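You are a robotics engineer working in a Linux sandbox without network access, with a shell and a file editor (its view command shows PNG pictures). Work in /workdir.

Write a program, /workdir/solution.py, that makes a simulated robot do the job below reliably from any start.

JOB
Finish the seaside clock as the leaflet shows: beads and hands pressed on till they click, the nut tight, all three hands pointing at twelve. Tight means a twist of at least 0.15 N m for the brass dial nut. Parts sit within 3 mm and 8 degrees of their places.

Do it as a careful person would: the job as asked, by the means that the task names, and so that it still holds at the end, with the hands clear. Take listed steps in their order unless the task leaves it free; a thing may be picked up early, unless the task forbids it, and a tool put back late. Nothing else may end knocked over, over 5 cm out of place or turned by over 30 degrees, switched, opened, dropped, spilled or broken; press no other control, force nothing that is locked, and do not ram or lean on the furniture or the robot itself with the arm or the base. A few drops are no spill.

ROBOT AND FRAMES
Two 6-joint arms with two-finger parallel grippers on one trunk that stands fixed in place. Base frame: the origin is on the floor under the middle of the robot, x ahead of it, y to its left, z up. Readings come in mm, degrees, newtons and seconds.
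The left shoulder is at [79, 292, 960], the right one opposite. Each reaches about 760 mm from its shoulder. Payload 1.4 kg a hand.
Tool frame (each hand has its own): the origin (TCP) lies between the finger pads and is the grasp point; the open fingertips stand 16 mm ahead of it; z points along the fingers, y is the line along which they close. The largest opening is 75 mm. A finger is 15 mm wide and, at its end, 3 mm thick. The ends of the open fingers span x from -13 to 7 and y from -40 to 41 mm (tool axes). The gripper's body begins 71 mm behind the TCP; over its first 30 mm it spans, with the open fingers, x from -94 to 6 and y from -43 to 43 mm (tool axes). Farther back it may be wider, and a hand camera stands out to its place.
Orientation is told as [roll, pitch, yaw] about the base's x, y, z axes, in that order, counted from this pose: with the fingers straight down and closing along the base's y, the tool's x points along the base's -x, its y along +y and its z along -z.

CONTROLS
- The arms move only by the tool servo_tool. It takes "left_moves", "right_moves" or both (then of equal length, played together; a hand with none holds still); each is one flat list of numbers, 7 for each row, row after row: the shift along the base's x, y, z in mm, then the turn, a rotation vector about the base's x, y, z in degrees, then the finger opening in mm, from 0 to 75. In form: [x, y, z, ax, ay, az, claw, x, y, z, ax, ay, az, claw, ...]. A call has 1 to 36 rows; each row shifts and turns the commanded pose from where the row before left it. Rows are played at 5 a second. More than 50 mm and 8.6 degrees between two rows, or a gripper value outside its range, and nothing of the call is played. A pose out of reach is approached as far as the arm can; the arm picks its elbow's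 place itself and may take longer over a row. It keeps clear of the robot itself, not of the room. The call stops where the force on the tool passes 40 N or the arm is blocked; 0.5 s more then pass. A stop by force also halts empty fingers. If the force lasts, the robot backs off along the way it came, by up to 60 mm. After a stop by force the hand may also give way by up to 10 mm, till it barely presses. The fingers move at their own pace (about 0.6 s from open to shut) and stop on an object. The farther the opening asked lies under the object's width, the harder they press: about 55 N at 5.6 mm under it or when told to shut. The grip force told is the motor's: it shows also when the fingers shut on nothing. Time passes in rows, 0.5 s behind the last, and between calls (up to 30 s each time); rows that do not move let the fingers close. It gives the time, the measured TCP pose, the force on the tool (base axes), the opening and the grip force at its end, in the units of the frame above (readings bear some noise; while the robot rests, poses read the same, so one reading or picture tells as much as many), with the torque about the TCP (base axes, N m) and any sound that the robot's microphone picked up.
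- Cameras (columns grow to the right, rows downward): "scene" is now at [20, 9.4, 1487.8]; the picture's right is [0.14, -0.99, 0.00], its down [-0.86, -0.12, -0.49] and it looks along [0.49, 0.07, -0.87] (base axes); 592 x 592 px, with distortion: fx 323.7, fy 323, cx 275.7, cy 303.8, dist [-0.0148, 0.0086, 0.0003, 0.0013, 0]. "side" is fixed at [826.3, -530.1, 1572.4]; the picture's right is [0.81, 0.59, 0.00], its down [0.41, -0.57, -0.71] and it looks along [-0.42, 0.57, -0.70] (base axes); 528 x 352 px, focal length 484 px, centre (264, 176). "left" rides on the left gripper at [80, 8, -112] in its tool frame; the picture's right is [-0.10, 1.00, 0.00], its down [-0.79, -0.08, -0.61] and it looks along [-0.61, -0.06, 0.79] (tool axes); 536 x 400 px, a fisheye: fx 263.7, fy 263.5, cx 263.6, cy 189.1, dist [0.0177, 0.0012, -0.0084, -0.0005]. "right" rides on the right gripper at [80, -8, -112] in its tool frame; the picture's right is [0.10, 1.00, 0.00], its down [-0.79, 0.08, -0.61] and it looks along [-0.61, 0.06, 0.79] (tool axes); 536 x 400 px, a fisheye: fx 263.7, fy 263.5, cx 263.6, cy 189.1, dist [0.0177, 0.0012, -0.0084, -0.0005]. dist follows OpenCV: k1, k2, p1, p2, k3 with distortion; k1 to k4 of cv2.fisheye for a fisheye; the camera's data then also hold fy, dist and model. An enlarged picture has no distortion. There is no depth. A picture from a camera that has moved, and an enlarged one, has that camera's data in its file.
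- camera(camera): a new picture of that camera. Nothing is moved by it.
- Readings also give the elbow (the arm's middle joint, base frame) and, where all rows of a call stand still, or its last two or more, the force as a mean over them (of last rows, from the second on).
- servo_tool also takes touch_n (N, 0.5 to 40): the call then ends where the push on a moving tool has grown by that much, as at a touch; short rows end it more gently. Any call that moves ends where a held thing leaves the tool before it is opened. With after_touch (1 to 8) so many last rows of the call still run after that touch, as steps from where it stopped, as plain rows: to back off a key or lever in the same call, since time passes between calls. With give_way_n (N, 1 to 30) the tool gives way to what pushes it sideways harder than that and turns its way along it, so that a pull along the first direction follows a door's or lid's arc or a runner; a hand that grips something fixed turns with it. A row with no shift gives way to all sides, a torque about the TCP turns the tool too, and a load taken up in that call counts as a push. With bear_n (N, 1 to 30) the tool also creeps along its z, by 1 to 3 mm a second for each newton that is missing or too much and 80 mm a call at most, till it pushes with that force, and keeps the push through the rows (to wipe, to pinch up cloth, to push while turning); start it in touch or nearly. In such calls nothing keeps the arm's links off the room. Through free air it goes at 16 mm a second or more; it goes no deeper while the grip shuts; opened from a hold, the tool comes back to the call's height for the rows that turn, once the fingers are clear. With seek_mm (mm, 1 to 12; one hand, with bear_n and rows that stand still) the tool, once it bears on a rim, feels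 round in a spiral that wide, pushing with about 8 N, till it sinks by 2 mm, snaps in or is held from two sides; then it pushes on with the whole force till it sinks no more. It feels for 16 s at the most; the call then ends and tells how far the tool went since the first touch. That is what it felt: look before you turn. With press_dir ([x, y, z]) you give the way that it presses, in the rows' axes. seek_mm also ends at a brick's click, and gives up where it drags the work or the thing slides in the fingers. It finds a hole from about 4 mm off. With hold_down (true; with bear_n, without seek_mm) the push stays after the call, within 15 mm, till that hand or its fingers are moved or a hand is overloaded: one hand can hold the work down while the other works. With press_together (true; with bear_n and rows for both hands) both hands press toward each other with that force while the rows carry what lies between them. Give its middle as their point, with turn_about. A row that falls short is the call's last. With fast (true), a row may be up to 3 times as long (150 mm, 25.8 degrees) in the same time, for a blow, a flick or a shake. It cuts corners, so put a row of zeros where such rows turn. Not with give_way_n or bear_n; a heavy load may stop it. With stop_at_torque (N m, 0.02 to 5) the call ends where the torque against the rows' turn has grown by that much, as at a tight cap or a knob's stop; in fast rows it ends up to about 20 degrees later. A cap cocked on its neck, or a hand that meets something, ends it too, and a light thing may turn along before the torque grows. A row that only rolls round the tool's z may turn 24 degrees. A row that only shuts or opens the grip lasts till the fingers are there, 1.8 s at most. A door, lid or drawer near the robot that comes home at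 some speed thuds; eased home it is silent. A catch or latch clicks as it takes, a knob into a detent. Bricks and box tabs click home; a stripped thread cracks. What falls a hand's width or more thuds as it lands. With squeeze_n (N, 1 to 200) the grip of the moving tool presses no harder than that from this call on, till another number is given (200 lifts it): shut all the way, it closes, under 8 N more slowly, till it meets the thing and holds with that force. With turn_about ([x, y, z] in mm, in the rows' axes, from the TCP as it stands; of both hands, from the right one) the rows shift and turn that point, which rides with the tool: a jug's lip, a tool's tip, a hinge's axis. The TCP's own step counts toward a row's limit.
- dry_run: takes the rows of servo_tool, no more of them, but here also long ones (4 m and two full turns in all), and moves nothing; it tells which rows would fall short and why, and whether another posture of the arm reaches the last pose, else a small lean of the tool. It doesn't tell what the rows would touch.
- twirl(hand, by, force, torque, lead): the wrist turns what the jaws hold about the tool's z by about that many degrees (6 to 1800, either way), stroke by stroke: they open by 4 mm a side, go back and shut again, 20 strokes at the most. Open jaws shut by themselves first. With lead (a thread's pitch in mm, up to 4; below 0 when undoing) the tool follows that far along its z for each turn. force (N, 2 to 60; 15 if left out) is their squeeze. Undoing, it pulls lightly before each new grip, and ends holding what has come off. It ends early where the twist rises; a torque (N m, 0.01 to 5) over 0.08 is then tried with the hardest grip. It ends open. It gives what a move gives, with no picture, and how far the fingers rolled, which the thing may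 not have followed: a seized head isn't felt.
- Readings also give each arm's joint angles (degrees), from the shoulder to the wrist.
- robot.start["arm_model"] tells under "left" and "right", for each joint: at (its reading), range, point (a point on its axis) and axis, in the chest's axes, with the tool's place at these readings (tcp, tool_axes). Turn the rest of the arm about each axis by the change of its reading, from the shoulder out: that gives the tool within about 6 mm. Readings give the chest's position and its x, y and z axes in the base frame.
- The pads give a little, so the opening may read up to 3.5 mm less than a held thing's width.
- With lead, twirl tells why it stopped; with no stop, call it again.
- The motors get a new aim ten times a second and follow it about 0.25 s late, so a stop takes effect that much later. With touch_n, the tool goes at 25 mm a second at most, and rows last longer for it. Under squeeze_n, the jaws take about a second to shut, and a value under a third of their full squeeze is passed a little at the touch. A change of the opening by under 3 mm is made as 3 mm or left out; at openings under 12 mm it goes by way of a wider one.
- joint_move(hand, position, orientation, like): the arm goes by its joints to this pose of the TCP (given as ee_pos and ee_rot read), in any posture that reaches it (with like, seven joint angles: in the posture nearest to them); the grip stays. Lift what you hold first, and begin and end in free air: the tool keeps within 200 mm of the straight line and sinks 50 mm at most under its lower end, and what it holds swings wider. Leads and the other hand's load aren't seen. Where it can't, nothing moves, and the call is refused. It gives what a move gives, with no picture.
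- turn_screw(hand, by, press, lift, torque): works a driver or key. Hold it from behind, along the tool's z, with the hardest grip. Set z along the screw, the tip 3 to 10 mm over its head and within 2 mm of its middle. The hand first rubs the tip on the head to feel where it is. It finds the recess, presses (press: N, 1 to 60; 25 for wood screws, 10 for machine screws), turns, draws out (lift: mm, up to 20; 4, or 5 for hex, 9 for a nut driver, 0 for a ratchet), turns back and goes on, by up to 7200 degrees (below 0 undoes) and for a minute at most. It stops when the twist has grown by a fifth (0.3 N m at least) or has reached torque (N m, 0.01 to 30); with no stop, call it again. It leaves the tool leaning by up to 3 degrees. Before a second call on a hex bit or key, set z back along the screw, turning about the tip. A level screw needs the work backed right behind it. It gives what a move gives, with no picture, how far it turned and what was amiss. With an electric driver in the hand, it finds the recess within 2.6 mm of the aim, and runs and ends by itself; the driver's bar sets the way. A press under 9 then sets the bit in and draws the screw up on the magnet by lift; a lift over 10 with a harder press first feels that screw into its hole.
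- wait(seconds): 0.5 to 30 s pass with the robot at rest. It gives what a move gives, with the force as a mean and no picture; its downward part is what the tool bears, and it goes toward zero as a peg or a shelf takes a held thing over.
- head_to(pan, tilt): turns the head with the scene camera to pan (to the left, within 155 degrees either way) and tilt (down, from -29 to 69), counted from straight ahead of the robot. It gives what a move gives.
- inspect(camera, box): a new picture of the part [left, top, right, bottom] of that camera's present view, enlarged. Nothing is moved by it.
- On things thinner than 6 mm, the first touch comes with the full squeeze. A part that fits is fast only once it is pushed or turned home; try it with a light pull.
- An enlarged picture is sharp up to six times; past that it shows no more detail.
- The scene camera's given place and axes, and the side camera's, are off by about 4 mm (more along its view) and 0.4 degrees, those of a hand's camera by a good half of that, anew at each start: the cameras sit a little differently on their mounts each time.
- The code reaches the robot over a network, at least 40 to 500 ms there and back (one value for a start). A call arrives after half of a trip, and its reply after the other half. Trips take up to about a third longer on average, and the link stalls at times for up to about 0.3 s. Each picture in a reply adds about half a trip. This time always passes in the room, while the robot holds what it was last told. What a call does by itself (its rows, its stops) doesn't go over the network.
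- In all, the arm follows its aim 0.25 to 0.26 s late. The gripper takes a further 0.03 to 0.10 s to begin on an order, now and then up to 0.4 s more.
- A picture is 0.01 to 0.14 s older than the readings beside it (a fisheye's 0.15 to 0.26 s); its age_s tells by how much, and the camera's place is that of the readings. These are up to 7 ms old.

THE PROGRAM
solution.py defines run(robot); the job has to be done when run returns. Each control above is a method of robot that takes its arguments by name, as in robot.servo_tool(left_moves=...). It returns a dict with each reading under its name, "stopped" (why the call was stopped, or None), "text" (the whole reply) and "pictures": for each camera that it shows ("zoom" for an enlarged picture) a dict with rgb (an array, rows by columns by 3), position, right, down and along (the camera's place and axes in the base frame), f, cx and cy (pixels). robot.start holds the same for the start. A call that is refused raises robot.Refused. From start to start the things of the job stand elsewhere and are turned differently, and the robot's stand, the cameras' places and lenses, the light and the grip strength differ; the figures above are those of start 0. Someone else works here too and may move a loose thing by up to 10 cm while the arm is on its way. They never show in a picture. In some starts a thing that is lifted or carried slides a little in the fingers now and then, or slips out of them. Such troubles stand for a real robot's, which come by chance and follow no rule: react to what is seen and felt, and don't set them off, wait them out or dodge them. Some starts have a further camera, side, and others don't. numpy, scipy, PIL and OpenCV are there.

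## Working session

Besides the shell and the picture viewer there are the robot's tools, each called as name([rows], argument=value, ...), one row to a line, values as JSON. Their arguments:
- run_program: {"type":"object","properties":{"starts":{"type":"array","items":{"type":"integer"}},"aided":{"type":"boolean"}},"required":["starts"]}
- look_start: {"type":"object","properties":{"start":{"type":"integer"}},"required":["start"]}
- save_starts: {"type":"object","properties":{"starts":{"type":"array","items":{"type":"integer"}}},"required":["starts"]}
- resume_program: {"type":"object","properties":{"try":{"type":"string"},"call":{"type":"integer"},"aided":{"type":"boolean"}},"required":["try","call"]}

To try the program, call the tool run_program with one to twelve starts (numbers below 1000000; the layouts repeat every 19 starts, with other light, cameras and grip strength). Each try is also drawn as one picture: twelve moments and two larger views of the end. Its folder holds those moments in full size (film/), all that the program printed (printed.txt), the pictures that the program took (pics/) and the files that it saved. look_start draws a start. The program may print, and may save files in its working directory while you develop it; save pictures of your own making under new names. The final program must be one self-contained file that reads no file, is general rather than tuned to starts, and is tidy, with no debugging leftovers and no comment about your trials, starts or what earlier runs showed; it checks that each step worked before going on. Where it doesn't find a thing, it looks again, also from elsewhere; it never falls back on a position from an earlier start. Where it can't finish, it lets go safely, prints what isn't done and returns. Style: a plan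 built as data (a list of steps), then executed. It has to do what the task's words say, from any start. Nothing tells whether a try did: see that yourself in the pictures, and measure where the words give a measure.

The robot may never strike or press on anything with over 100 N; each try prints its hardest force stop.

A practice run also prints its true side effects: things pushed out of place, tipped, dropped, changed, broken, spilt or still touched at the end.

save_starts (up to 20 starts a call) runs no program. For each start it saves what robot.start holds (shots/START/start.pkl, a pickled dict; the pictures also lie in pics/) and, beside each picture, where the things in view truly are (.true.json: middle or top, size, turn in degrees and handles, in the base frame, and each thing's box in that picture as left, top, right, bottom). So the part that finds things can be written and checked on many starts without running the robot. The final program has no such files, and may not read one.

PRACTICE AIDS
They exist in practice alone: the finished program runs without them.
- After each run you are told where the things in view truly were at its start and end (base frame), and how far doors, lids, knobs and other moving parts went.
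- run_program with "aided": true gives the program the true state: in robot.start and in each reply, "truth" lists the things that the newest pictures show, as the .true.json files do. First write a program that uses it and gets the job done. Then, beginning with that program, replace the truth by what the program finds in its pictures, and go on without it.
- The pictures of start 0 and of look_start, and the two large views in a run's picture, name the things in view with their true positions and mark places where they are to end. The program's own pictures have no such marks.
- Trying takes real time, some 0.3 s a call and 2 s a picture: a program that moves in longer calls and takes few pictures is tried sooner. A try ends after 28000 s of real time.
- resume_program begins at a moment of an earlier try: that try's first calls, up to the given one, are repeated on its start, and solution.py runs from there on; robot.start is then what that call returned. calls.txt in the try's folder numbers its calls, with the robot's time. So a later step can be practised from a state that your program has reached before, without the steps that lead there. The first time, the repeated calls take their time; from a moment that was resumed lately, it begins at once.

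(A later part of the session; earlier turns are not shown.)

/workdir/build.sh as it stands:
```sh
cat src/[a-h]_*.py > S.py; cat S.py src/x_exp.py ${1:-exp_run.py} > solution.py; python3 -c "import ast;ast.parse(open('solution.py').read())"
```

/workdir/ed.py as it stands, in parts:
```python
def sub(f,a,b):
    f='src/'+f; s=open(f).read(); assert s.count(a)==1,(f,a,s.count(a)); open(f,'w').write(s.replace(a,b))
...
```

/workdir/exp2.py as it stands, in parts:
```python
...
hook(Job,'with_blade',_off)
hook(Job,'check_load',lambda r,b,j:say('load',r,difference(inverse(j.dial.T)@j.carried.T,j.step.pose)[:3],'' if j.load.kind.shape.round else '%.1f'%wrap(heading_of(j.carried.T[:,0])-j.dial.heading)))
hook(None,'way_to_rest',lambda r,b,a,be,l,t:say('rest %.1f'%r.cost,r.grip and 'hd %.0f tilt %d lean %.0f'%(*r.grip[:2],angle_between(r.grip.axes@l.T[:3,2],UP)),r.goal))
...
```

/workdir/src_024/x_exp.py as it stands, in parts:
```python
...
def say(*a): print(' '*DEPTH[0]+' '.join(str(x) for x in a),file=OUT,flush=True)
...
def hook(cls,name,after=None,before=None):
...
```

run_program(starts=[116,117,21,41,40,22])

```text
start 116: the program ran to its end; ended at 113 s after 91 calls; force stops 0; side effects: ck bead1 is still touched; picture: runs/028_start116/film.png
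truly, at the start (base frame, mm): white dial collar middle [296.0, 385.0, 761.0], turned -92.0 degrees; red flower bead middle [415.0, -274.0, 746.0], turned 156.0 degrees; pink flower bead middle [185.0, 3.0, 746.0], turned -152.0 degrees; white flower bead middle [412.0, -77.0, 757.0], turned 179.0 degrees; yellow flower bead middle [243.0, -217.0, 757.0], turned 74.0 degrees; white flower bead middle [335.0, -86.0, 757.0], turned -92.0 degrees; pink flower bead middle [405.0, -123.0, 757.0], turned -119.0 degrees; yellow flower bead middle [438.0, -35.0, 757.0], turned 44.0 degrees; pink flower bead middle [353.0, -136.0, 757.0], turned 122.0 degrees; white flower bead middle [277.0, -159.0, 757.0], turned 23.0 degrees; yellow flower bead middle [225.0, -82.0, 757.0], turned 16.0 degrees; white flower bead middle [433.0, -184.0, 757.0], turned -80.0 degrees; pink flower bead middle [322.0, -49.0, 757.0], turned 129.0 degrees; brass dial nut middle [240.0, 249.0, 755.0], turned 110.0 degrees; hour hand middle [411.0, 406.0, 762.0], turned -92.0 degrees; minute hand middle [419.0, 341.0, 762.0], turned -92.0 degrees
truly, at the end (base frame, mm): white dial collar middle [296.0, 385.0, 761.0], turned -92.0 degrees; red flower bead middle [415.0, -274.0, 746.0], turned 156.0 degrees; pink flower bead middle [365.0, -192.0, 771.0], turned -101.0 degrees; white flower bead middle [412.0, -77.0, 757.0], turned 179.0 degrees; yellow flower bead middle [243.0, -217.0, 757.0], turned 74.0 degrees; white flower bead middle [335.0, -86.0, 757.0], turned -92.0 degrees; pink flower bead middle [405.0, -123.0, 757.0], turned -119.0 degrees; yellow flower bead middle [438.0, -35.0, 757.0], turned 44.0 degrees; pink flower bead middle [353.0, -136.0, 757.0], turned 122.0 degrees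; white flower bead middle [277.0, -159.0, 757.0], turned 23.0 degrees; yellow flower bead middle [225.0, -82.0, 757.0], turned 16.0 degrees; white flower bead middle [433.0, -184.0, 757.0], turned -80.0 degrees; pink flower bead middle [322.0, -49.0, 757.0], turned 129.0 degrees; brass dial nut middle [240.0, 249.0, 755.0], turned 110.0 degrees; hour hand middle [411.0, 406.0, 762.0], turned -92.0 degrees; minute hand middle [419.0, 341.0, 762.0], turned -92.0 degrees
CRASH ~~~~^^^^^^^^^^^^^^^^^^^^
  File "solution.py", line 2082, in g
    if after: after(r,b,*a,**k)
              ~~~~~^^^^^^^^^^^^
TypeError: <lambda>() got an unexpected keyword argument 'has_travelled'

start 117: the program ran to its end; ended at 106 s after 80 calls; force stops 0; side effects: ck bead9 is still touched; picture: runs/028_start117/film.png
truly, at the start (base frame, mm): white dial collar middle [359.0, 335.0, 761.0], turned -100.0 degrees; red flower bead middle [264.0, -252.0, 757.0], turned 49.0 degrees; pink flower bead middle [203.0, 26.0, 746.0], turned 137.0 degrees; white flower bead middle [370.0, -141.0, 757.0], turned -66.0 degrees; yellow flower bead middle [218.0, -272.0, 749.0], turned -9.0 degrees; white flower bead middle [300.0, -133.0, 757.0], turned 6.0 degrees; pink flower bead middle [421.0, -192.0, 757.0], turned -125.0 degrees; yellow flower bead middle [403.0, -95.0, 757.0], turned -100.0 degrees; pink flower bead middle [290.0, -178.0, 757.0], turned 173.0 degrees; white flower bead middle [241.0, -210.0, 757.0], turned 15.0 degrees; yellow flower bead middle [195.0, -106.0, 746.0], turned -93.0 degrees; white flower bead middle [375.0, -254.0, 757.0], turned -100.0 degrees; pink flower bead middle [357.0, -81.0, 757.0], turned -1.0 degrees; brass dial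 nut middle [270.0, 264.0, 751.0], turned 25.0 degrees; hour hand middle [476.0, 339.0, 762.0], turned -100.0 degrees; minute hand middle [474.0, 274.0, 762.0], turned -100.0 degrees
truly, at the end (base frame, mm): white dial collar middle [359.0, 335.0, 761.0], turned -100.0 degrees; red flower bead middle [264.0, -252.0, 757.0], turned 49.0 degrees; pink flower bead middle [203.0, 26.0, 746.0], turned 137.0 degrees; white flower bead middle [370.0, -141.0, 757.0], turned -66.0 degrees; yellow flower bead middle [218.0, -272.0, 749.0], turned -9.0 degrees; white flower bead middle [300.0, -133.0, 757.0], turned 6.0 degrees; pink flower bead middle [421.0, -192.0, 757.0], turned -125.0 degrees; yellow flower bead middle [403.0, -95.0, 757.0], turned -100.0 degrees; pink flower bead middle [290.0, -178.0, 757.0], turned 173.0 degrees; white flower bead middle [241.0, -210.0, 757.0], turned 15.0 degrees; yellow flower bead middle [337.0, -161.0, 770.0], turned -62.0 degrees; white flower bead middle [375.0, -254.0, 757.0], turned -100.0 degrees; pink flower bead middle [357.0, -81.0, 757.0], turned -1.0 degrees; brass dial nut middle [270.0, 264.0, 751.0], turned 25.0 degrees; hour hand middle [476.0, 339.0, 762.0], turned -100.0 degrees; minute hand middle [474.0, 274.0, 762.0], turned -100.0 degrees
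CRASH ~~~~^^^^^^^^^^^^^^^^^^^^
  File "solution.py", line 2082, in g
    if after: after(r,b,*a,**k)
              ~~~~~^^^^^^^^^^^^
TypeError: <lambda>() got an unexpected keyword argument 'has_travelled'

start 21: the program ran to its end; ended at 133 s after 93 calls; force stops 0; side effects: ck bead1 is still touched; picture: runs/028_start21/film.png
truly, at the start (base frame, mm): white dial collar middle [296.0, 385.0, 761.0], turned -92.0 degrees; red flower bead middle [415.0, -274.0, 746.0], turned 156.0 degrees; pink flower bead middle [185.0, 3.0, 746.0], turned -152.0 degrees; white flower bead middle [412.0, -77.0, 757.0], turned 179.0 degrees; yellow flower bead middle [243.0, -217.0, 757.0], turned 74.0 degrees; white flower bead middle [335.0, -86.0, 757.0], turned -92.0 degrees; pink flower bead middle [405.0, -123.0, 757.0], turned -119.0 degrees; yellow flower bead middle [438.0, -35.0, 757.0], turned 44.0 degrees; pink flower bead middle [353.0, -136.0, 757.0], turned 122.0 degrees; white flower bead middle [277.0, -159.0, 757.0], turned 23.0 degrees; yellow flower bead middle [225.0, -82.0, 757.0], turned 16.0 degrees; white flower bead middle [433.0, -184.0, 757.0], turned -80.0 degrees; pink flower bead middle [322.0, -49.0, 757.0], turned 129.0 degrees; brass dial nut middle [240.0, 249.0, 755.0], turned 110.0 degrees; hour hand middle [411.0, 406.0, 762.0], turned -92.0 degrees; minute hand middle [419.0, 341.0, 762.0], turned -92.0 degrees
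truly, at the end (base frame, mm): white dial collar middle [296.0, 385.0, 761.0], turned -92.0 degrees; red flower bead middle [415.0, -274.0, 746.0], turned 156.0 degrees; pink flower bead middle [366.0, -189.0, 775.0], turned -99.0 degrees; white flower bead middle [412.0, -77.0, 757.0], turned 179.0 degrees; yellow flower bead middle [243.0, -217.0, 757.0], turned 74.0 degrees; white flower bead middle [335.0, -86.0, 757.0], turned -92.0 degrees; pink flower bead middle [405.0, -123.0, 757.0], turned -119.0 degrees; yellow flower bead middle [438.0, -35.0, 757.0], turned 44.0 degrees; pink flower bead middle [353.0, -136.0, 757.0], turned 122.0 degrees; white flower bead middle [277.0, -159.0, 757.0], turned 23.0 degrees; yellow flower bead middle [225.0, -82.0, 757.0], turned 16.0 degrees; white flower bead middle [433.0, -184.0, 757.0], turned -80.0 degrees; pink flower bead middle [322.0, -49.0, 757.0], turned 129.0 degrees; brass dial nut middle [240.0, 249.0, 755.0], turned 110.0 degrees; hour hand middle [411.0, 406.0, 762.0], turned -92.0 degrees; minute hand middle [419.0, 341.0, 762.0], turned -92.0 degrees
CRASH ~~~~^^^^^^^^^^^^^^^^^^^^
  File "solution.py", line 2082, in g
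    if after: after(r,b,*a,**k)
              ~~~~~^^^^^^^^^^^^
TypeError: <lambda>() got an unexpected keyword argument 'has_travelled'

start 41: the program ran to its end; ended at 111 s after 79 calls; force stops 0; side effects: ck bead9 is still touched; picture: runs/028_start41/film.png
truly, at the start (base frame, mm): white dial collar middle [359.0, 335.0, 761.0], turned -100.0 degrees; red flower bead middle [265.0, -252.0, 757.0], turned 49.0 degrees; pink flower bead middle [203.0, 26.0, 746.0], turned 137.0 degrees; white flower bead middle [370.0, -141.0, 757.0], turned -66.0 degrees; yellow flower bead middle [218.0, -272.0, 749.0], turned -9.0 degrees; white flower bead middle [300.0, -133.0, 757.0], turned 6.0 degrees; pink flower bead middle [421.0, -192.0, 757.0], turned -125.0 degrees; yellow flower bead middle [403.0, -95.0, 757.0], turned -100.0 degrees; pink flower bead middle [290.0, -178.0, 757.0], turned 173.0 degrees; white flower bead middle [241.0, -210.0, 757.0], turned 15.0 degrees; yellow flower bead middle [195.0, -106.0, 746.0], turned -93.0 degrees; white flower bead middle [375.0, -254.0, 757.0], turned -100.0 degrees; pink flower bead middle [357.0, -81.0, 757.0], turned -1.0 degrees; brass dial nut middle [270.0, 265.0, 751.0], turned 25.0 degrees; hour hand middle [475.0, 340.0, 762.0], turned -100.0 degrees; minute hand middle [474.0, 274.0, 762.0], turned -100.0 degrees
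truly, at the end (base frame, mm): white dial collar middle [359.0, 335.0, 761.0], turned -100.0 degrees; red flower bead middle [265.0, -252.0, 757.0], turned 49.0 degrees; pink flower bead middle [203.0, 26.0, 746.0], turned 137.0 degrees; white flower bead middle [370.0, -141.0, 757.0], turned -66.0 degrees; yellow flower bead middle [218.0, -272.0, 749.0], turned -9.0 degrees; white flower bead middle [300.0, -133.0, 757.0], turned 6.0 degrees; pink flower bead middle [421.0, -192.0, 757.0], turned -125.0 degrees; yellow flower bead middle [403.0, -95.0, 757.0], turned -100.0 degrees; pink flower bead middle [290.0, -178.0, 757.0], turned 173.0 degrees; white flower bead middle [241.0, -210.0, 757.0], turned 15.0 degrees; yellow flower bead middle [382.0, -195.0, 772.0], turned -72.0 degrees; white flower bead middle [375.0, -254.0, 757.0], turned -100.0 degrees; pink flower bead middle [357.0, -81.0, 757.0], turned -1.0 degrees; brass dial nut middle [270.0, 265.0, 751.0], turned 25.0 degrees; hour hand middle [475.0, 340.0, 762.0], turned -100.0 degrees; minute hand middle [474.0, 274.0, 762.0], turned -100.0 degrees
CRASH ~~~~^^^^^^^^^^^^^^^^^^^^
  File "solution.py", line 2082, in g
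    if after: after(r,b,*a,**k)
              ~~~~~^^^^^^^^^^^^
TypeError: <lambda>() got an unexpected keyword argument 'has_travelled'

start 40: the program ran to its end; ended at 142 s after 90 calls; force stops 0; side effects: ck bead1 is still touched; picture: runs/028_start40/film.png
truly, at the start (base frame, mm): white dial collar middle [296.0, 385.0, 761.0], turned -92.0 degrees; red flower bead middle [415.0, -274.0, 746.0], turned 156.0 degrees; pink flower bead middle [185.0, 3.0, 746.0], turned -152.0 degrees; white flower bead middle [412.0, -77.0, 757.0], turned 179.0 degrees; yellow flower bead middle [243.0, -217.0, 757.0], turned 74.0 degrees; white flower bead middle [335.0, -86.0, 757.0], turned -92.0 degrees; pink flower bead middle [405.0, -123.0, 757.0], turned -119.0 degrees; yellow flower bead middle [438.0, -35.0, 757.0], turned 44.0 degrees; pink flower bead middle [353.0, -136.0, 757.0], turned 122.0 degrees; white flower bead middle [277.0, -159.0, 757.0], turned 23.0 degrees; yellow flower bead middle [225.0, -82.0, 757.0], turned 16.0 degrees; white flower bead middle [433.0, -184.0, 757.0], turned -80.0 degrees; pink flower bead middle [322.0, -49.0, 757.0], turned 129.0 degrees; brass dial nut middle [240.0, 249.0, 755.0], turned 110.0 degrees; hour hand middle [411.0, 406.0, 762.0], turned -92.0 degrees; minute hand middle [419.0, 341.0, 762.0], turned -92.0 degrees
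truly, at the end (base frame, mm): white dial collar middle [296.0, 385.0, 761.0], turned -92.0 degrees; red flower bead middle [415.0, -274.0, 746.0], turned 156.0 degrees; pink flower bead middle [368.0, -188.0, 774.0], turned -98.0 degrees; white flower bead middle [412.0, -77.0, 757.0], turned 179.0 degrees; yellow flower bead middle [243.0, -217.0, 757.0], turned 74.0 degrees; white flower bead middle [335.0, -86.0, 757.0], turned -92.0 degrees; pink flower bead middle [405.0, -123.0, 757.0], turned -119.0 degrees; yellow flower bead middle [438.0, -35.0, 757.0], turned 44.0 degrees; pink flower bead middle [353.0, -136.0, 757.0], turned 122.0 degrees; white flower bead middle [277.0, -159.0, 757.0], turned 23.0 degrees; yellow flower bead middle [225.0, -82.0, 757.0], turned 16.0 degrees; white flower bead middle [433.0, -184.0, 757.0], turned -80.0 degrees; pink flower bead middle [322.0, -49.0, 757.0], turned 129.0 degrees; brass dial nut middle [240.0, 249.0, 755.0], turned 110.0 degrees; hour hand middle [411.0, 406.0, 762.0], turned -92.0 degrees; minute hand middle [419.0, 341.0, 762.0], turned -92.0 degrees
CRASH ~~~~^^^^^^^^^^^^^^^^^^^^
  File "solution.py", line 2082, in g
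    if after: after(r,b,*a,**k)
              ~~~~~^^^^^^^^^^^^
TypeError: <lambda>() got an unexpected keyword argument 'has_travelled'

start 22: the program ran to its end; ended at 103 s after 77 calls; force stops 0; side effects: ck bead9 is still touched; picture: runs/028_start22/film.png
truly, at the start (base frame, mm): white dial collar middle [359.0, 335.0, 761.0], turned -100.0 degrees; red flower bead middle [264.0, -252.0, 757.0], turned 49.0 degrees; pink flower bead middle [203.0, 26.0, 746.0], turned 137.0 degrees; white flower bead middle [370.0, -141.0, 757.0], turned -66.0 degrees; yellow flower bead middle [218.0, -272.0, 749.0], turned -9.0 degrees; white flower bead middle [300.0, -133.0, 757.0], turned 6.0 degrees; pink flower bead middle [421.0, -192.0, 757.0], turned -125.0 degrees; yellow flower bead middle [403.0, -95.0, 757.0], turned -100.0 degrees; pink flower bead middle [290.0, -178.0, 757.0], turned 173.0 degrees; white flower bead middle [241.0, -210.0, 757.0], turned 15.0 degrees; yellow flower bead middle [195.0, -106.0, 746.0], turned -93.0 degrees; white flower bead middle [375.0, -254.0, 757.0], turned -100.0 degrees; pink flower bead middle [357.0, -81.0, 757.0], turned -1.0 degrees; brass dial nut middle [270.0, 264.0, 751.0], turned 25.0 degrees; hour hand middle [476.0, 339.0, 762.0], turned -100.0 degrees; minute hand middle [474.0, 274.0, 762.0], turned -100.0 degrees
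truly, at the end (base frame, mm): white dial collar middle [359.0, 335.0, 761.0], turned -100.0 degrees; red flower bead middle [264.0, -252.0, 757.0], turned 49.0 degrees; pink flower bead middle [203.0, 26.0, 746.0], turned 137.0 degrees; white flower bead middle [370.0, -141.0, 757.0], turned -66.0 degrees; yellow flower bead middle [218.0, -272.0, 749.0], turned -9.0 degrees; white flower bead middle [300.0, -133.0, 757.0], turned 6.0 degrees; pink flower bead middle [421.0, -192.0, 757.0], turned -125.0 degrees; yellow flower bead middle [403.0, -95.0, 757.0], turned -100.0 degrees; pink flower bead middle [290.0, -178.0, 757.0], turned 173.0 degrees; white flower bead middle [241.0, -210.0, 757.0], turned 15.0 degrees; yellow flower bead middle [338.0, -162.0, 771.0], turned -59.0 degrees; white flower bead middle [375.0, -254.0, 757.0], turned -100.0 degrees; pink flower bead middle [357.0, -81.0, 757.0], turned -1.0 degrees; brass dial nut middle [270.0, 264.0, 751.0], turned 25.0 degrees; hour hand middle [476.0, 339.0, 762.0], turned -100.0 degrees; minute hand middle [474.0, 274.0, 762.0], turned -100.0 degrees
CRASH ~~~~^^^^^^^^^^^^^^^^^^^^
  File "solution.py", line 2082, in g
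    if after: after(r,b,*a,**k)
              ~~~~~^^^^^^^^^^^^
TypeError: <lambda>() got an unexpected keyword argument 'has_travelled'
```

```bash
cd /workdir; PYTHONPATH=. python3 - <<'E'
from ed import *
sub('x_exp.py',"hook(Job,'check_load',lambda r,b,j:","hook(Job,'check_load',lambda r,b,j,**k:")
sub('x_exp.py',"        if after: after(r,b,*a,**k)\n","        try:\n            if after: after(r,b,*a,**k)\n        except RuntimeError: raise\n        except Exception as e: say('HOOKError',name,repr(e))\n")
E
sh build.sh exp2.py
```

```text
Traceback (most recent call last):
  File "<stdin>", line 2, in <module>
  File "/workdir/ed.py", line 2, in sub
    f='src/'+f; s=open(f).read(); assert s.count(a)==1,(f,a,s.count(a)); open(f,'w').write(s.replace(a,b))
                                         ^^^^^^^^^^^^^
AssertionError: ('src/x_exp.py', "hook(Job,'check_load',lambda r,b,j:", 0)
```

run_program(starts=[116,117,41,22])

```text
start 116: the program ran to its end; ended at 114 s after 93 calls; force stops 0; side effects: ck bead1 is still touched; picture: runs/029_start116/film.png
truly, at the start (base frame, mm): white dial collar middle [296.0, 385.0, 761.0], turned -92.0 degrees; red flower bead middle [415.0, -274.0, 746.0], turned 156.0 degrees; pink flower bead middle [185.0, 3.0, 746.0], turned -152.0 degrees; white flower bead middle [412.0, -77.0, 757.0], turned 179.0 degrees; yellow flower bead middle [243.0, -217.0, 757.0], turned 74.0 degrees; white flower bead middle [335.0, -86.0, 757.0], turned -92.0 degrees; pink flower bead middle [405.0, -123.0, 757.0], turned -119.0 degrees; yellow flower bead middle [438.0, -35.0, 757.0], turned 44.0 degrees; pink flower bead middle [353.0, -136.0, 757.0], turned 122.0 degrees; white flower bead middle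 [277.0, -159.0, 757.0], turned 23.0 degrees; yellow flower bead middle [225.0, -82.0, 757.0], turned 16.0 degrees; white flower bead middle [433.0, -184.0, 757.0], turned -80.0 degrees; pink flower bead middle [322.0, -49.0, 757.0], turned 129.0 degrees; brass dial nut middle [240.0, 249.0, 755.0], turned 110.0 degrees; hour hand middle [411.0, 406.0, 762.0], turned -92.0 degrees; minute hand middle [419.0, 341.0, 762.0], turned -92.0 degrees
truly, at the end (base frame, mm): white dial collar middle [296.0, 385.0, 761.0], turned -92.0 degrees; red flower bead middle [415.0, -274.0, 746.0], turned 156.0 degrees; pink flower bead middle [365.0, -189.0, 772.0], turned -101.0 degrees; white flower bead middle [412.0, -77.0, 757.0], turned 179.0 degrees; yellow flower bead middle [243.0, -217.0, 757.0], turned 74.0 degrees; white flower bead middle [335.0, -86.0, 757.0], turned -92.0 degrees; pink flower bead middle [405.0, -123.0, 757.0], turned -119.0 degrees; yellow flower bead middle [438.0, -35.0, 757.0], turned 44.0 degrees; pink flower bead middle [353.0, -136.0, 757.0], turned 122.0 degrees; white flower bead middle [277.0, -159.0, 757.0], turned 23.0 degrees; yellow flower bead middle [225.0, -82.0, 757.0], turned 16.0 degrees; white flower bead middle [433.0, -184.0, 757.0], turned -80.0 degrees; pink flower bead middle [322.0, -49.0, 757.0], turned 129.0 degrees; brass dial nut middle [240.0, 249.0, 755.0], turned 110.0 degrees; hour hand middle [411.0, 406.0, 762.0], turned -92.0 degrees; minute hand middle [419.0, 341.0, 762.0], turned -92.0 degrees
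CRASH ~~~~^^^^^^^^^^^^^^^^^^^^
  File "solution.py", line 2082, in g
    if after: after(r,b,*a,**k)
              ~~~~~^^^^^^^^^^^^
TypeError: <lambda>() got an unexpected keyword argument 'has_travelled'

start 117: the program ran to its end; ended at 106 s after 80 calls; force stops 0; side effects: ck bead9 is still touched; picture: runs/029_start117/film.png
truly, at the start (base frame, mm): white dial collar middle [359.0, 335.0, 761.0], turned -100.0 degrees; red flower bead middle [264.0, -252.0, 757.0], turned 49.0 degrees; pink flower bead middle [203.0, 26.0, 746.0], turned 137.0 degrees; white flower bead middle [370.0, -141.0, 757.0], turned -66.0 degrees; yellow flower bead middle [218.0, -272.0, 749.0], turned -9.0 degrees; white flower bead middle [300.0, -133.0, 757.0], turned 6.0 degrees; pink flower bead middle [421.0, -192.0, 757.0], turned -125.0 degrees; yellow flower bead middle [403.0, -95.0, 757.0], turned -100.0 degrees; pink flower bead middle [290.0, -178.0, 757.0], turned 173.0 degrees; white flower bead middle [241.0, -210.0, 757.0], turned 15.0 degrees; yellow flower bead middle [195.0, -106.0, 746.0], turned -93.0 degrees; white flower bead middle [375.0, -254.0, 757.0], turned -100.0 degrees; pink flower bead middle [357.0, -81.0, 757.0], turned -1.0 degrees; brass dial nut middle [270.0, 264.0, 751.0], turned 25.0 degrees; hour hand middle [476.0, 339.0, 762.0], turned -100.0 degrees; minute hand middle [474.0, 274.0, 762.0], turned -100.0 degrees
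truly, at the end (base frame, mm): white dial collar middle [359.0, 335.0, 761.0], turned -100.0 degrees; red flower bead middle [264.0, -252.0, 757.0], turned 49.0 degrees; pink flower bead middle [203.0, 26.0, 746.0], turned 137.0 degrees; white flower bead middle [370.0, -141.0, 757.0], turned -66.0 degrees; yellow flower bead middle [218.0, -272.0, 749.0], turned -9.0 degrees; white flower bead middle [300.0, -133.0, 757.0], turned 6.0 degrees; pink flower bead middle [421.0, -192.0, 757.0], turned -125.0 degrees; yellow flower bead middle [403.0, -95.0, 757.0], turned -100.0 degrees; pink flower bead middle [290.0, -178.0, 757.0], turned 173.0 degrees; white flower bead middle [241.0, -210.0, 757.0], turned 15.0 degrees; yellow flower bead middle [336.0, -160.0, 769.0], turned -63.0 degrees; white flower bead middle [375.0, -254.0, 757.0], turned -100.0 degrees; pink flower bead middle [357.0, -81.0, 757.0], turned -1.0 degrees; brass dial nut middle [270.0, 264.0, 751.0], turned 25.0 degrees; hour hand middle [476.0, 339.0, 762.0], turned -100.0 degrees; minute hand middle [474.0, 274.0, 762.0], turned -100.0 degrees
CRASH ~~~~^^^^^^^^^^^^^^^^^^^^
  File "solution.py", line 2082, in g
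    if after: after(r,b,*a,**k)
              ~~~~~^^^^^^^^^^^^
TypeError: <lambda>() got an unexpected keyword argument 'has_travelled'

start 41: the program ran to its end; ended at 103 s after 74 calls; force stops 0; side effects: ck bead9 is still touched; picture: runs/029_start41/film.png
truly, at the start (base frame, mm): white dial collar middle [359.0, 335.0, 761.0], turned -100.0 degrees; red flower bead middle [265.0, -252.0, 757.0], turned 49.0 degrees; pink flower bead middle [203.0, 26.0, 746.0], turned 137.0 degrees; white flower bead middle [370.0, -141.0, 757.0], turned -66.0 degrees; yellow flower bead middle [218.0, -272.0, 749.0], turned -9.0 degrees; white flower bead middle [300.0, -133.0, 757.0], turned 6.0 degrees; pink flower bead middle [421.0, -192.0, 757.0], turned -125.0 degrees; yellow flower bead middle [403.0, -95.0, 757.0], turned -100.0 degrees; pink flower bead middle [290.0, -178.0, 757.0], turned 173.0 degrees; white flower bead middle [241.0, -210.0, 757.0], turned 15.0 degrees; yellow flower bead middle [195.0, -106.0, 746.0], turned -93.0 degrees; white flower bead middle [375.0, -254.0, 757.0], turned -100.0 degrees; pink flower bead middle [357.0, -81.0, 757.0], turned -1.0 degrees; brass dial nut middle [270.0, 265.0, 751.0], turned 25.0 degrees; hour hand middle [475.0, 340.0, 762.0], turned -100.0 degrees; minute hand middle [474.0, 274.0, 762.0], turned -100.0 degrees
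truly, at the end (base frame, mm): white dial collar middle [359.0, 335.0, 761.0], turned -100.0 degrees; red flower bead middle [265.0, -252.0, 757.0], turned 49.0 degrees; pink flower bead middle [203.0, 26.0, 746.0], turned 137.0 degrees; white flower bead middle [370.0, -141.0, 757.0], turned -66.0 degrees; yellow flower bead middle [218.0, -272.0, 749.0], turned -9.0 degrees; white flower bead middle [300.0, -133.0, 757.0], turned 6.0 degrees; pink flower bead middle [421.0, -192.0, 757.0], turned -125.0 degrees; yellow flower bead middle [403.0, -95.0, 757.0], turned -100.0 degrees; pink flower bead middle [290.0, -178.0, 757.0], turned 173.0 degrees; white flower bead middle [241.0, -210.0, 757.0], turned 15.0 degrees; yellow flower bead middle [337.0, -160.0, 770.0], turned -59.0 degrees; white flower bead middle [375.0, -254.0, 757.0], turned -100.0 degrees; pink flower bead middle [357.0, -81.0, 757.0], turned -1.0 degrees; brass dial nut middle [270.0, 265.0, 751.0], turned 25.0 degrees; hour hand middle [475.0, 340.0, 762.0], turned -100.0 degrees; minute hand middle [474.0, 274.0, 762.0], turned -100.0 degrees
CRASH ~~~~^^^^^^^^^^^^^^^^^^^^
  File "solution.py", line 2082, in g
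    if after: after(r,b,*a,**k)
              ~~~~~^^^^^^^^^^^^
TypeError: <lambda>() got an unexpected keyword argument 'has_travelled'

start 22: the program ran to its end; ended at 1027 s after 801 calls; force stops 0; side effects: none; picture: runs/029_start22/film.png
truly, at the start (base frame, mm): white dial collar middle [359.0, 335.0, 761.0], turned -100.0 degrees; red flower bead middle [264.0, -252.0, 757.0], turned 49.0 degrees; pink flower bead middle [203.0, 26.0, 746.0], turned 137.0 degrees; white flower bead middle [370.0, -141.0, 757.0], turned -66.0 degrees; yellow flower bead middle [218.0, -272.0, 749.0], turned -9.0 degrees; white flower bead middle [300.0, -133.0, 757.0], turned 6.0 degrees; pink flower bead middle [421.0, -192.0, 757.0], turned -125.0 degrees; yellow flower bead middle [403.0, -95.0, 757.0], turned -100.0 degrees; pink flower bead middle [290.0, -178.0, 757.0], turned 173.0 degrees; white flower bead middle [241.0, -210.0, 757.0], turned 15.0 degrees; yellow flower bead middle [195.0, -106.0, 746.0], turned -93.0 degrees; white flower bead middle [375.0, -254.0, 757.0], turned -100.0 degrees; pink flower bead middle [357.0, -81.0, 757.0], turned -1.0 degrees; brass dial nut middle [270.0, 264.0, 751.0], turned 25.0 degrees; hour hand middle [476.0, 339.0, 762.0], turned -100.0 degrees; minute hand middle [474.0, 274.0, 762.0], turned -100.0 degrees
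truly, at the end (base frame, mm): white dial collar middle [358.0, 334.0, 761.0], turned -100.0 degrees; red flower bead middle [264.0, -253.0, 757.0], turned 49.0 degrees; pink flower bead middle [203.0, 26.0, 746.0], turned 137.0 degrees; white flower bead middle [370.0, -142.0, 757.0], turned -66.0 degrees; yellow flower bead middle [222.0, -274.0, 749.0], turned -13.0 degrees; white flower bead middle [300.0, -134.0, 757.0], turned 6.0 degrees; pink flower bead middle [421.0, -193.0, 757.0], turned -125.0 degrees; yellow flower bead middle [403.0, -96.0, 757.0], turned -100.0 degrees; pink flower bead middle [290.0, -179.0, 757.0], turned 173.0 degrees; white flower bead middle [241.0, -211.0, 757.0], turned 17.0 degrees; yellow flower bead middle [179.0, -104.0, 746.0], turned -97.0 degrees; white flower bead middle [375.0, -255.0, 757.0], turned -100.0 degrees; pink flower bead middle [357.0, -82.0, 757.0], turned -1.0 degrees; brass dial nut middle [270.0, 264.0, 751.0], turned 23.0 degrees; hour hand middle [475.0, 338.0, 762.0], turned -100.0 degrees; minute hand middle [474.0, 273.0, 762.0], turned -100.0 degrees
Stopped: the yellow bead cannot be got into a grip that fits.
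CRASH r(r,b,*a,**k)
              ~~~~~^^^^^^^^^^^^
  File "solution.py", line 2088, in _call
    if NC[0]>CAP[0]: raise RuntimeError('cap')
                     ^^^^^^^^^^^^^^^^^^^^^^^^^
RuntimeError: cap
```

```bash
cd /workdir && cat exp_run.py && cat src/x_exp.py && cat exp_near.py && cat build.sh && wc -l src/*.py
```

```text
def _logged(name):
    f=getattr(Job,name)
    def g(j,*a):
        J[0]=j
        if name=='carry_out': j.step=a[0]; say('=====',a[0],'AGAIN' if a[1] else '','call',NC[0],'t',j.link.readings['time_s'])
        try: return f(j,*a)
        except Trouble as e:
            say('TROUBLE',name,str(e)[:150],'| call',NC[0],'pic',len(LOG)-1,'|',' '.join(x.name for x in traceback.extract_tb(e.__traceback__) if x.name!='g')); raise
    setattr(Job,name,g)
for n in ('prepare','carry_out','recover'): _logged(n)
def _off(r,b,j,p,span):
    if not p.kind.shape.round:
        LOG[-1].update(kind=p.kind.name,T=r.T,T0=p.T,dial=j.dial.T); say('blade',len(LOG)-1,'held' if j.load else 'FINAL','off12 %.1f'%wrap(heading_of(r.T[:,0])-j.dial.heading),'in tool %.1f'%np.degrees(np.arcsin(as_held(r,j.arm.tool).T[1,0])),'change',difference(r.T,p.T)[3:])
hook(Job,'with_blade',_off)
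hook(Job,'check_load',lambda r,b,j:say('load',r,difference(inverse(j.dial.T)@j.carried.T,j.step.pose)[:3],'' if j.load.kind.shape.round else '%.1f'%wrap(heading_of(j.carried.T[:,0])-j.dial.heading)))
hook(None,'way_to_rest',lambda r,b,a,be,l,t:say('rest %.1f'%r.cost,r.grip and 'hd %.0f tilt %d lean %.0f'%(*r.grip[:2],angle_between(r.grip.axes@l.T[:3,2],UP)),r.goal))
hook(None,'way_to_drag',lambda r,b,*a:say('dragway %.1f'%r.cost,r.grip))
hook(Job,'stroke',lambda r,b,*a:say('twist',r) if r else 0)
_run=run
def run(robot):
  try: _run(robot)
  except Exception: say(traceback.format_exc()); print('CRASH',traceback.format_exc()[-200:])
  finally: say('END call',NC[0],'cpu %.0f'%time.process_time()); dump()

# ---- dev logging
import pickle,time,traceback,json
np.set_printoptions(suppress=True,linewidth=220,precision=1)
LOG=[];OUT=open('log.txt','w');J=[None];NC=[0];DEPTH=[0];CAP=[1900]
def say(*a): print(' '*DEPTH[0]+' '.join(str(x) for x in a),file=OUT,flush=True)
def keep(tag,v,**k):
    LOG.append(dict(tag=tag,n=NC[0],view=dict(v.__dict__,rgb=cv2.imencode('.jpg',np.ascontiguousarray(v.rgb),[1,93,cv2.IMWRITE_JPEG_SAMPLING_FACTOR,cv2.IMWRITE_JPEG_SAMPLING_FACTOR_444])[1]),**k))
def dump():
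    for k in range(0,len(LOG),250): pickle.dump(LOG[k:k+250],open('log%d.pkl'%(k//250),'wb'))
def ps(p):
    if p is None: return 'None'
    return '%s s%.2f lean%.0f hd%.0f %s'%(p.kind.name,p.score,lean_of(p),heading_of(p.T[:3,2] if p.kind.shape.round else p.T[:3,0]),p.T[:3,3])
def hook(cls,name,after=None,before=None):
    f=getattr(cls,name) if cls else globals()[name]
    def g(*a,**k):
        b=before(*a,**k) if before else None
        DEPTH[0]+=1
        try: r=f(*a,**k)
        finally: DEPTH[0]-=1
        if after: after(r,b,*a,**k)
        return r
    if cls: setattr(cls,name,g)
    else: globals()[name]=g
def _call(r,b,link,c,**k):
    NC[0]+=1
    if NC[0]>CAP[0]: raise RuntimeError('cap')
    if r.get('heard'): say('HEARD',r['heard'])
    if r.get('stopped'): say('STOPPED',r['stopped'])
hook(Link,'call',_call)
hook(Arm,'look',lambda r,b,a,*x:keep('look',r,tool=a.tool,hand=a.hand))
hook(Job,'scene_view',lambda r,b,j,p,rad:keep('tile',r,P=p,frame=j.bench.frame,dial=j.dial.T))
hook(Arm,'sight',lambda r,b,a,d,*x,**k:say('sight',len(LOG)-1,r,difference(a.tool,b[0]),'' if d.T is b[1] else 'DIAL MOVED %s'%difference(d.T,b[1])),lambda a,d,*x,**k:(a.tool,d.T))
hook(Arm,'settle',lambda r,b,a,g,p,**k:say('settle',r,NC[0]-b[0],apply(a.tool,p)-apply(g,p),'HELD UP' if a.sag is b[1] and not r else 'sag %.1f'%np.max(np.abs(a.sag-b[1])-a.STICTION)),lambda a,*x,**k:(NC[0],a.sag))
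def _refit(r,b,j,p,doubt,reach):
    for e in LOG[b:]: e.update(kind=r.kind.name,T=r.T,T0=p.T)
    say('refit',b,'%.2f'%r.score,difference(r.T,p.T),'tool',(inverse(j.arm.tool)@r.T)[:3,3],'w',j.arm.opening)
hook(Job,'refit',_refit,lambda *a:len(LOG))
def _exam(r,b,j,p):
    LOG[b].update(kind=(r or p).kind.name,T=(r or p).T,T0=p.T,frame=j.bench.frame,dial=j.dial.T); say('examine',b,ps(p),'->',ps(r))
hook(Job,'examine',_exam,lambda *a:len(LOG))
def _press(r,b,a,p,F,**k):
    j=J[0]; say('press',F,apply(inverse(j.dial.T),apply(a.tool,p))-j.step.post.foot,a.link.readings.get(a.hand+'_mean force'))
hook(Arm,'press',_press)
hook(Job,'on_post',lambda r,b,j,s:say('on_post',None if r is None else difference(inverse(j.dial.T)@r.T,s.pose)))
hook(Job,'find',lambda r,b,j,s:say('find',ps(r)))
hook(Bench,'note',lambda r,b,be,parts,eye,sure=False:say('note',' '.join('%s%.2f%s'%(p.kind.name[0],p.score,'' if lean_of(p)<10 else '/%d'%lean_of(p)) for p in be.loose)) if len(parts)!=1 else 0)
hook(None,'way_to_fetch',lambda r,b,*a:say('way NONE') if r[1] is None else say('way',r[0].arm.hand,'cost %.1f'%r[0].cost,'hd %.0f tilt %d pinch %s'%tuple(r[0].grip),'direct' if r[0].goal is not None else 'RELAY to '+r[1].hand,'%.1fs'%(time.process_time()-b)),lambda *a:time.process_time())
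for n in ('put_down','thread','drag','screw','recover','peer_at'):
    if hasattr(Job,n): hook(Job,n,None,lambda j,*a,n=n:say(n.upper(),'call',NC[0]))
def state(j,k):
    st=dict(k=k,arms=[{x:y for x,y in a.__dict__.items() if x!='link'} for a in j.arms],arm=j.arms.index(j.arm) if j.arm else None,dial=j.dial.T,scene=j.scene,err=j.scene_error,frame=j.bench.frame,
      loose=[(KINDS.index(p.kind),p.T,p.score) for p in j.bench.loose],fitted=[(KINDS.index(p.kind),p.T,p.score) for p in j.bench.fitted])
    pickle.dump(st,open('state%d.pkl'%NC[0],'wb'))
hook(Arm,'correct',lambda r,b,a,sh:say('correct',sh[2].round(1)) if sh[2] else 0)
hook(Job,'calibrate',lambda r,b,j:say('errors',j.arm.hand,j.arm.errors,'dial',j.dial.centre))
SIGHTS=[]
hook(Arm,'learn',lambda r,b,a,T,d:(SIGHTS.append((a.hand,a.links.copy(),T,a.lead.copy())),pickle.dump(SIGHTS,open('sights.pkl','wb'))))
CAP[0]=800
def _find(self,step):
    for _ in itertools.chain([None], self.searches(step.kind)):
        parts=[p for p in self.bench.loose if p.kind is step.kind and (middle_of(p)[0]<232 and middle_of(p)[2]<752 or p.kind.shape is not BEAD)]
        if parts:
            r=min(parts,key=lambda p:middle_of(p)[0]); say('find',ps(r)); return r
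        if MOVED[0] is not None:
            parts=[p for p in self.bench.loose if p.kind is step.kind and level_distance(middle_of(p),MOVED[0])<45]
            if parts: say('find',ps(parts[0])); return parts[0]
    raise Trouble('none')
MOVED=[None]
hook(None,'way_to_rest',lambda r,b,*a:MOVED.__setitem__(0,r.goal))
Job.find=_find
def _plan(r,b,j):
    P=list(PLAN); PLAN[:]=[P[1],P[2],P[4],P[12],P[13]._replace(fastening=None)] if j.dial.centre[1]<80 else [P[4]]
hook(Job,'prepare',_plan)
ATTEMPTS=5
cat src/[a-h]_*.py > S.py; cat S.py src/x_exp.py ${1:-exp_run.py} > solution.py; python3 -c "import ast;ast.parse(open('solution.py').read())"
   162 src/a_geom.py
    58 src/b_view.py
   162 src/c_edges.py
   193 src/d_dial.py
   184 src/d_parts.py
   346 src/e_arm.py
   157 src/f_bench.py
   241 src/g_plan.py
   558 src/h_job.py
    58 src/x_exp.py
  2119 total
```

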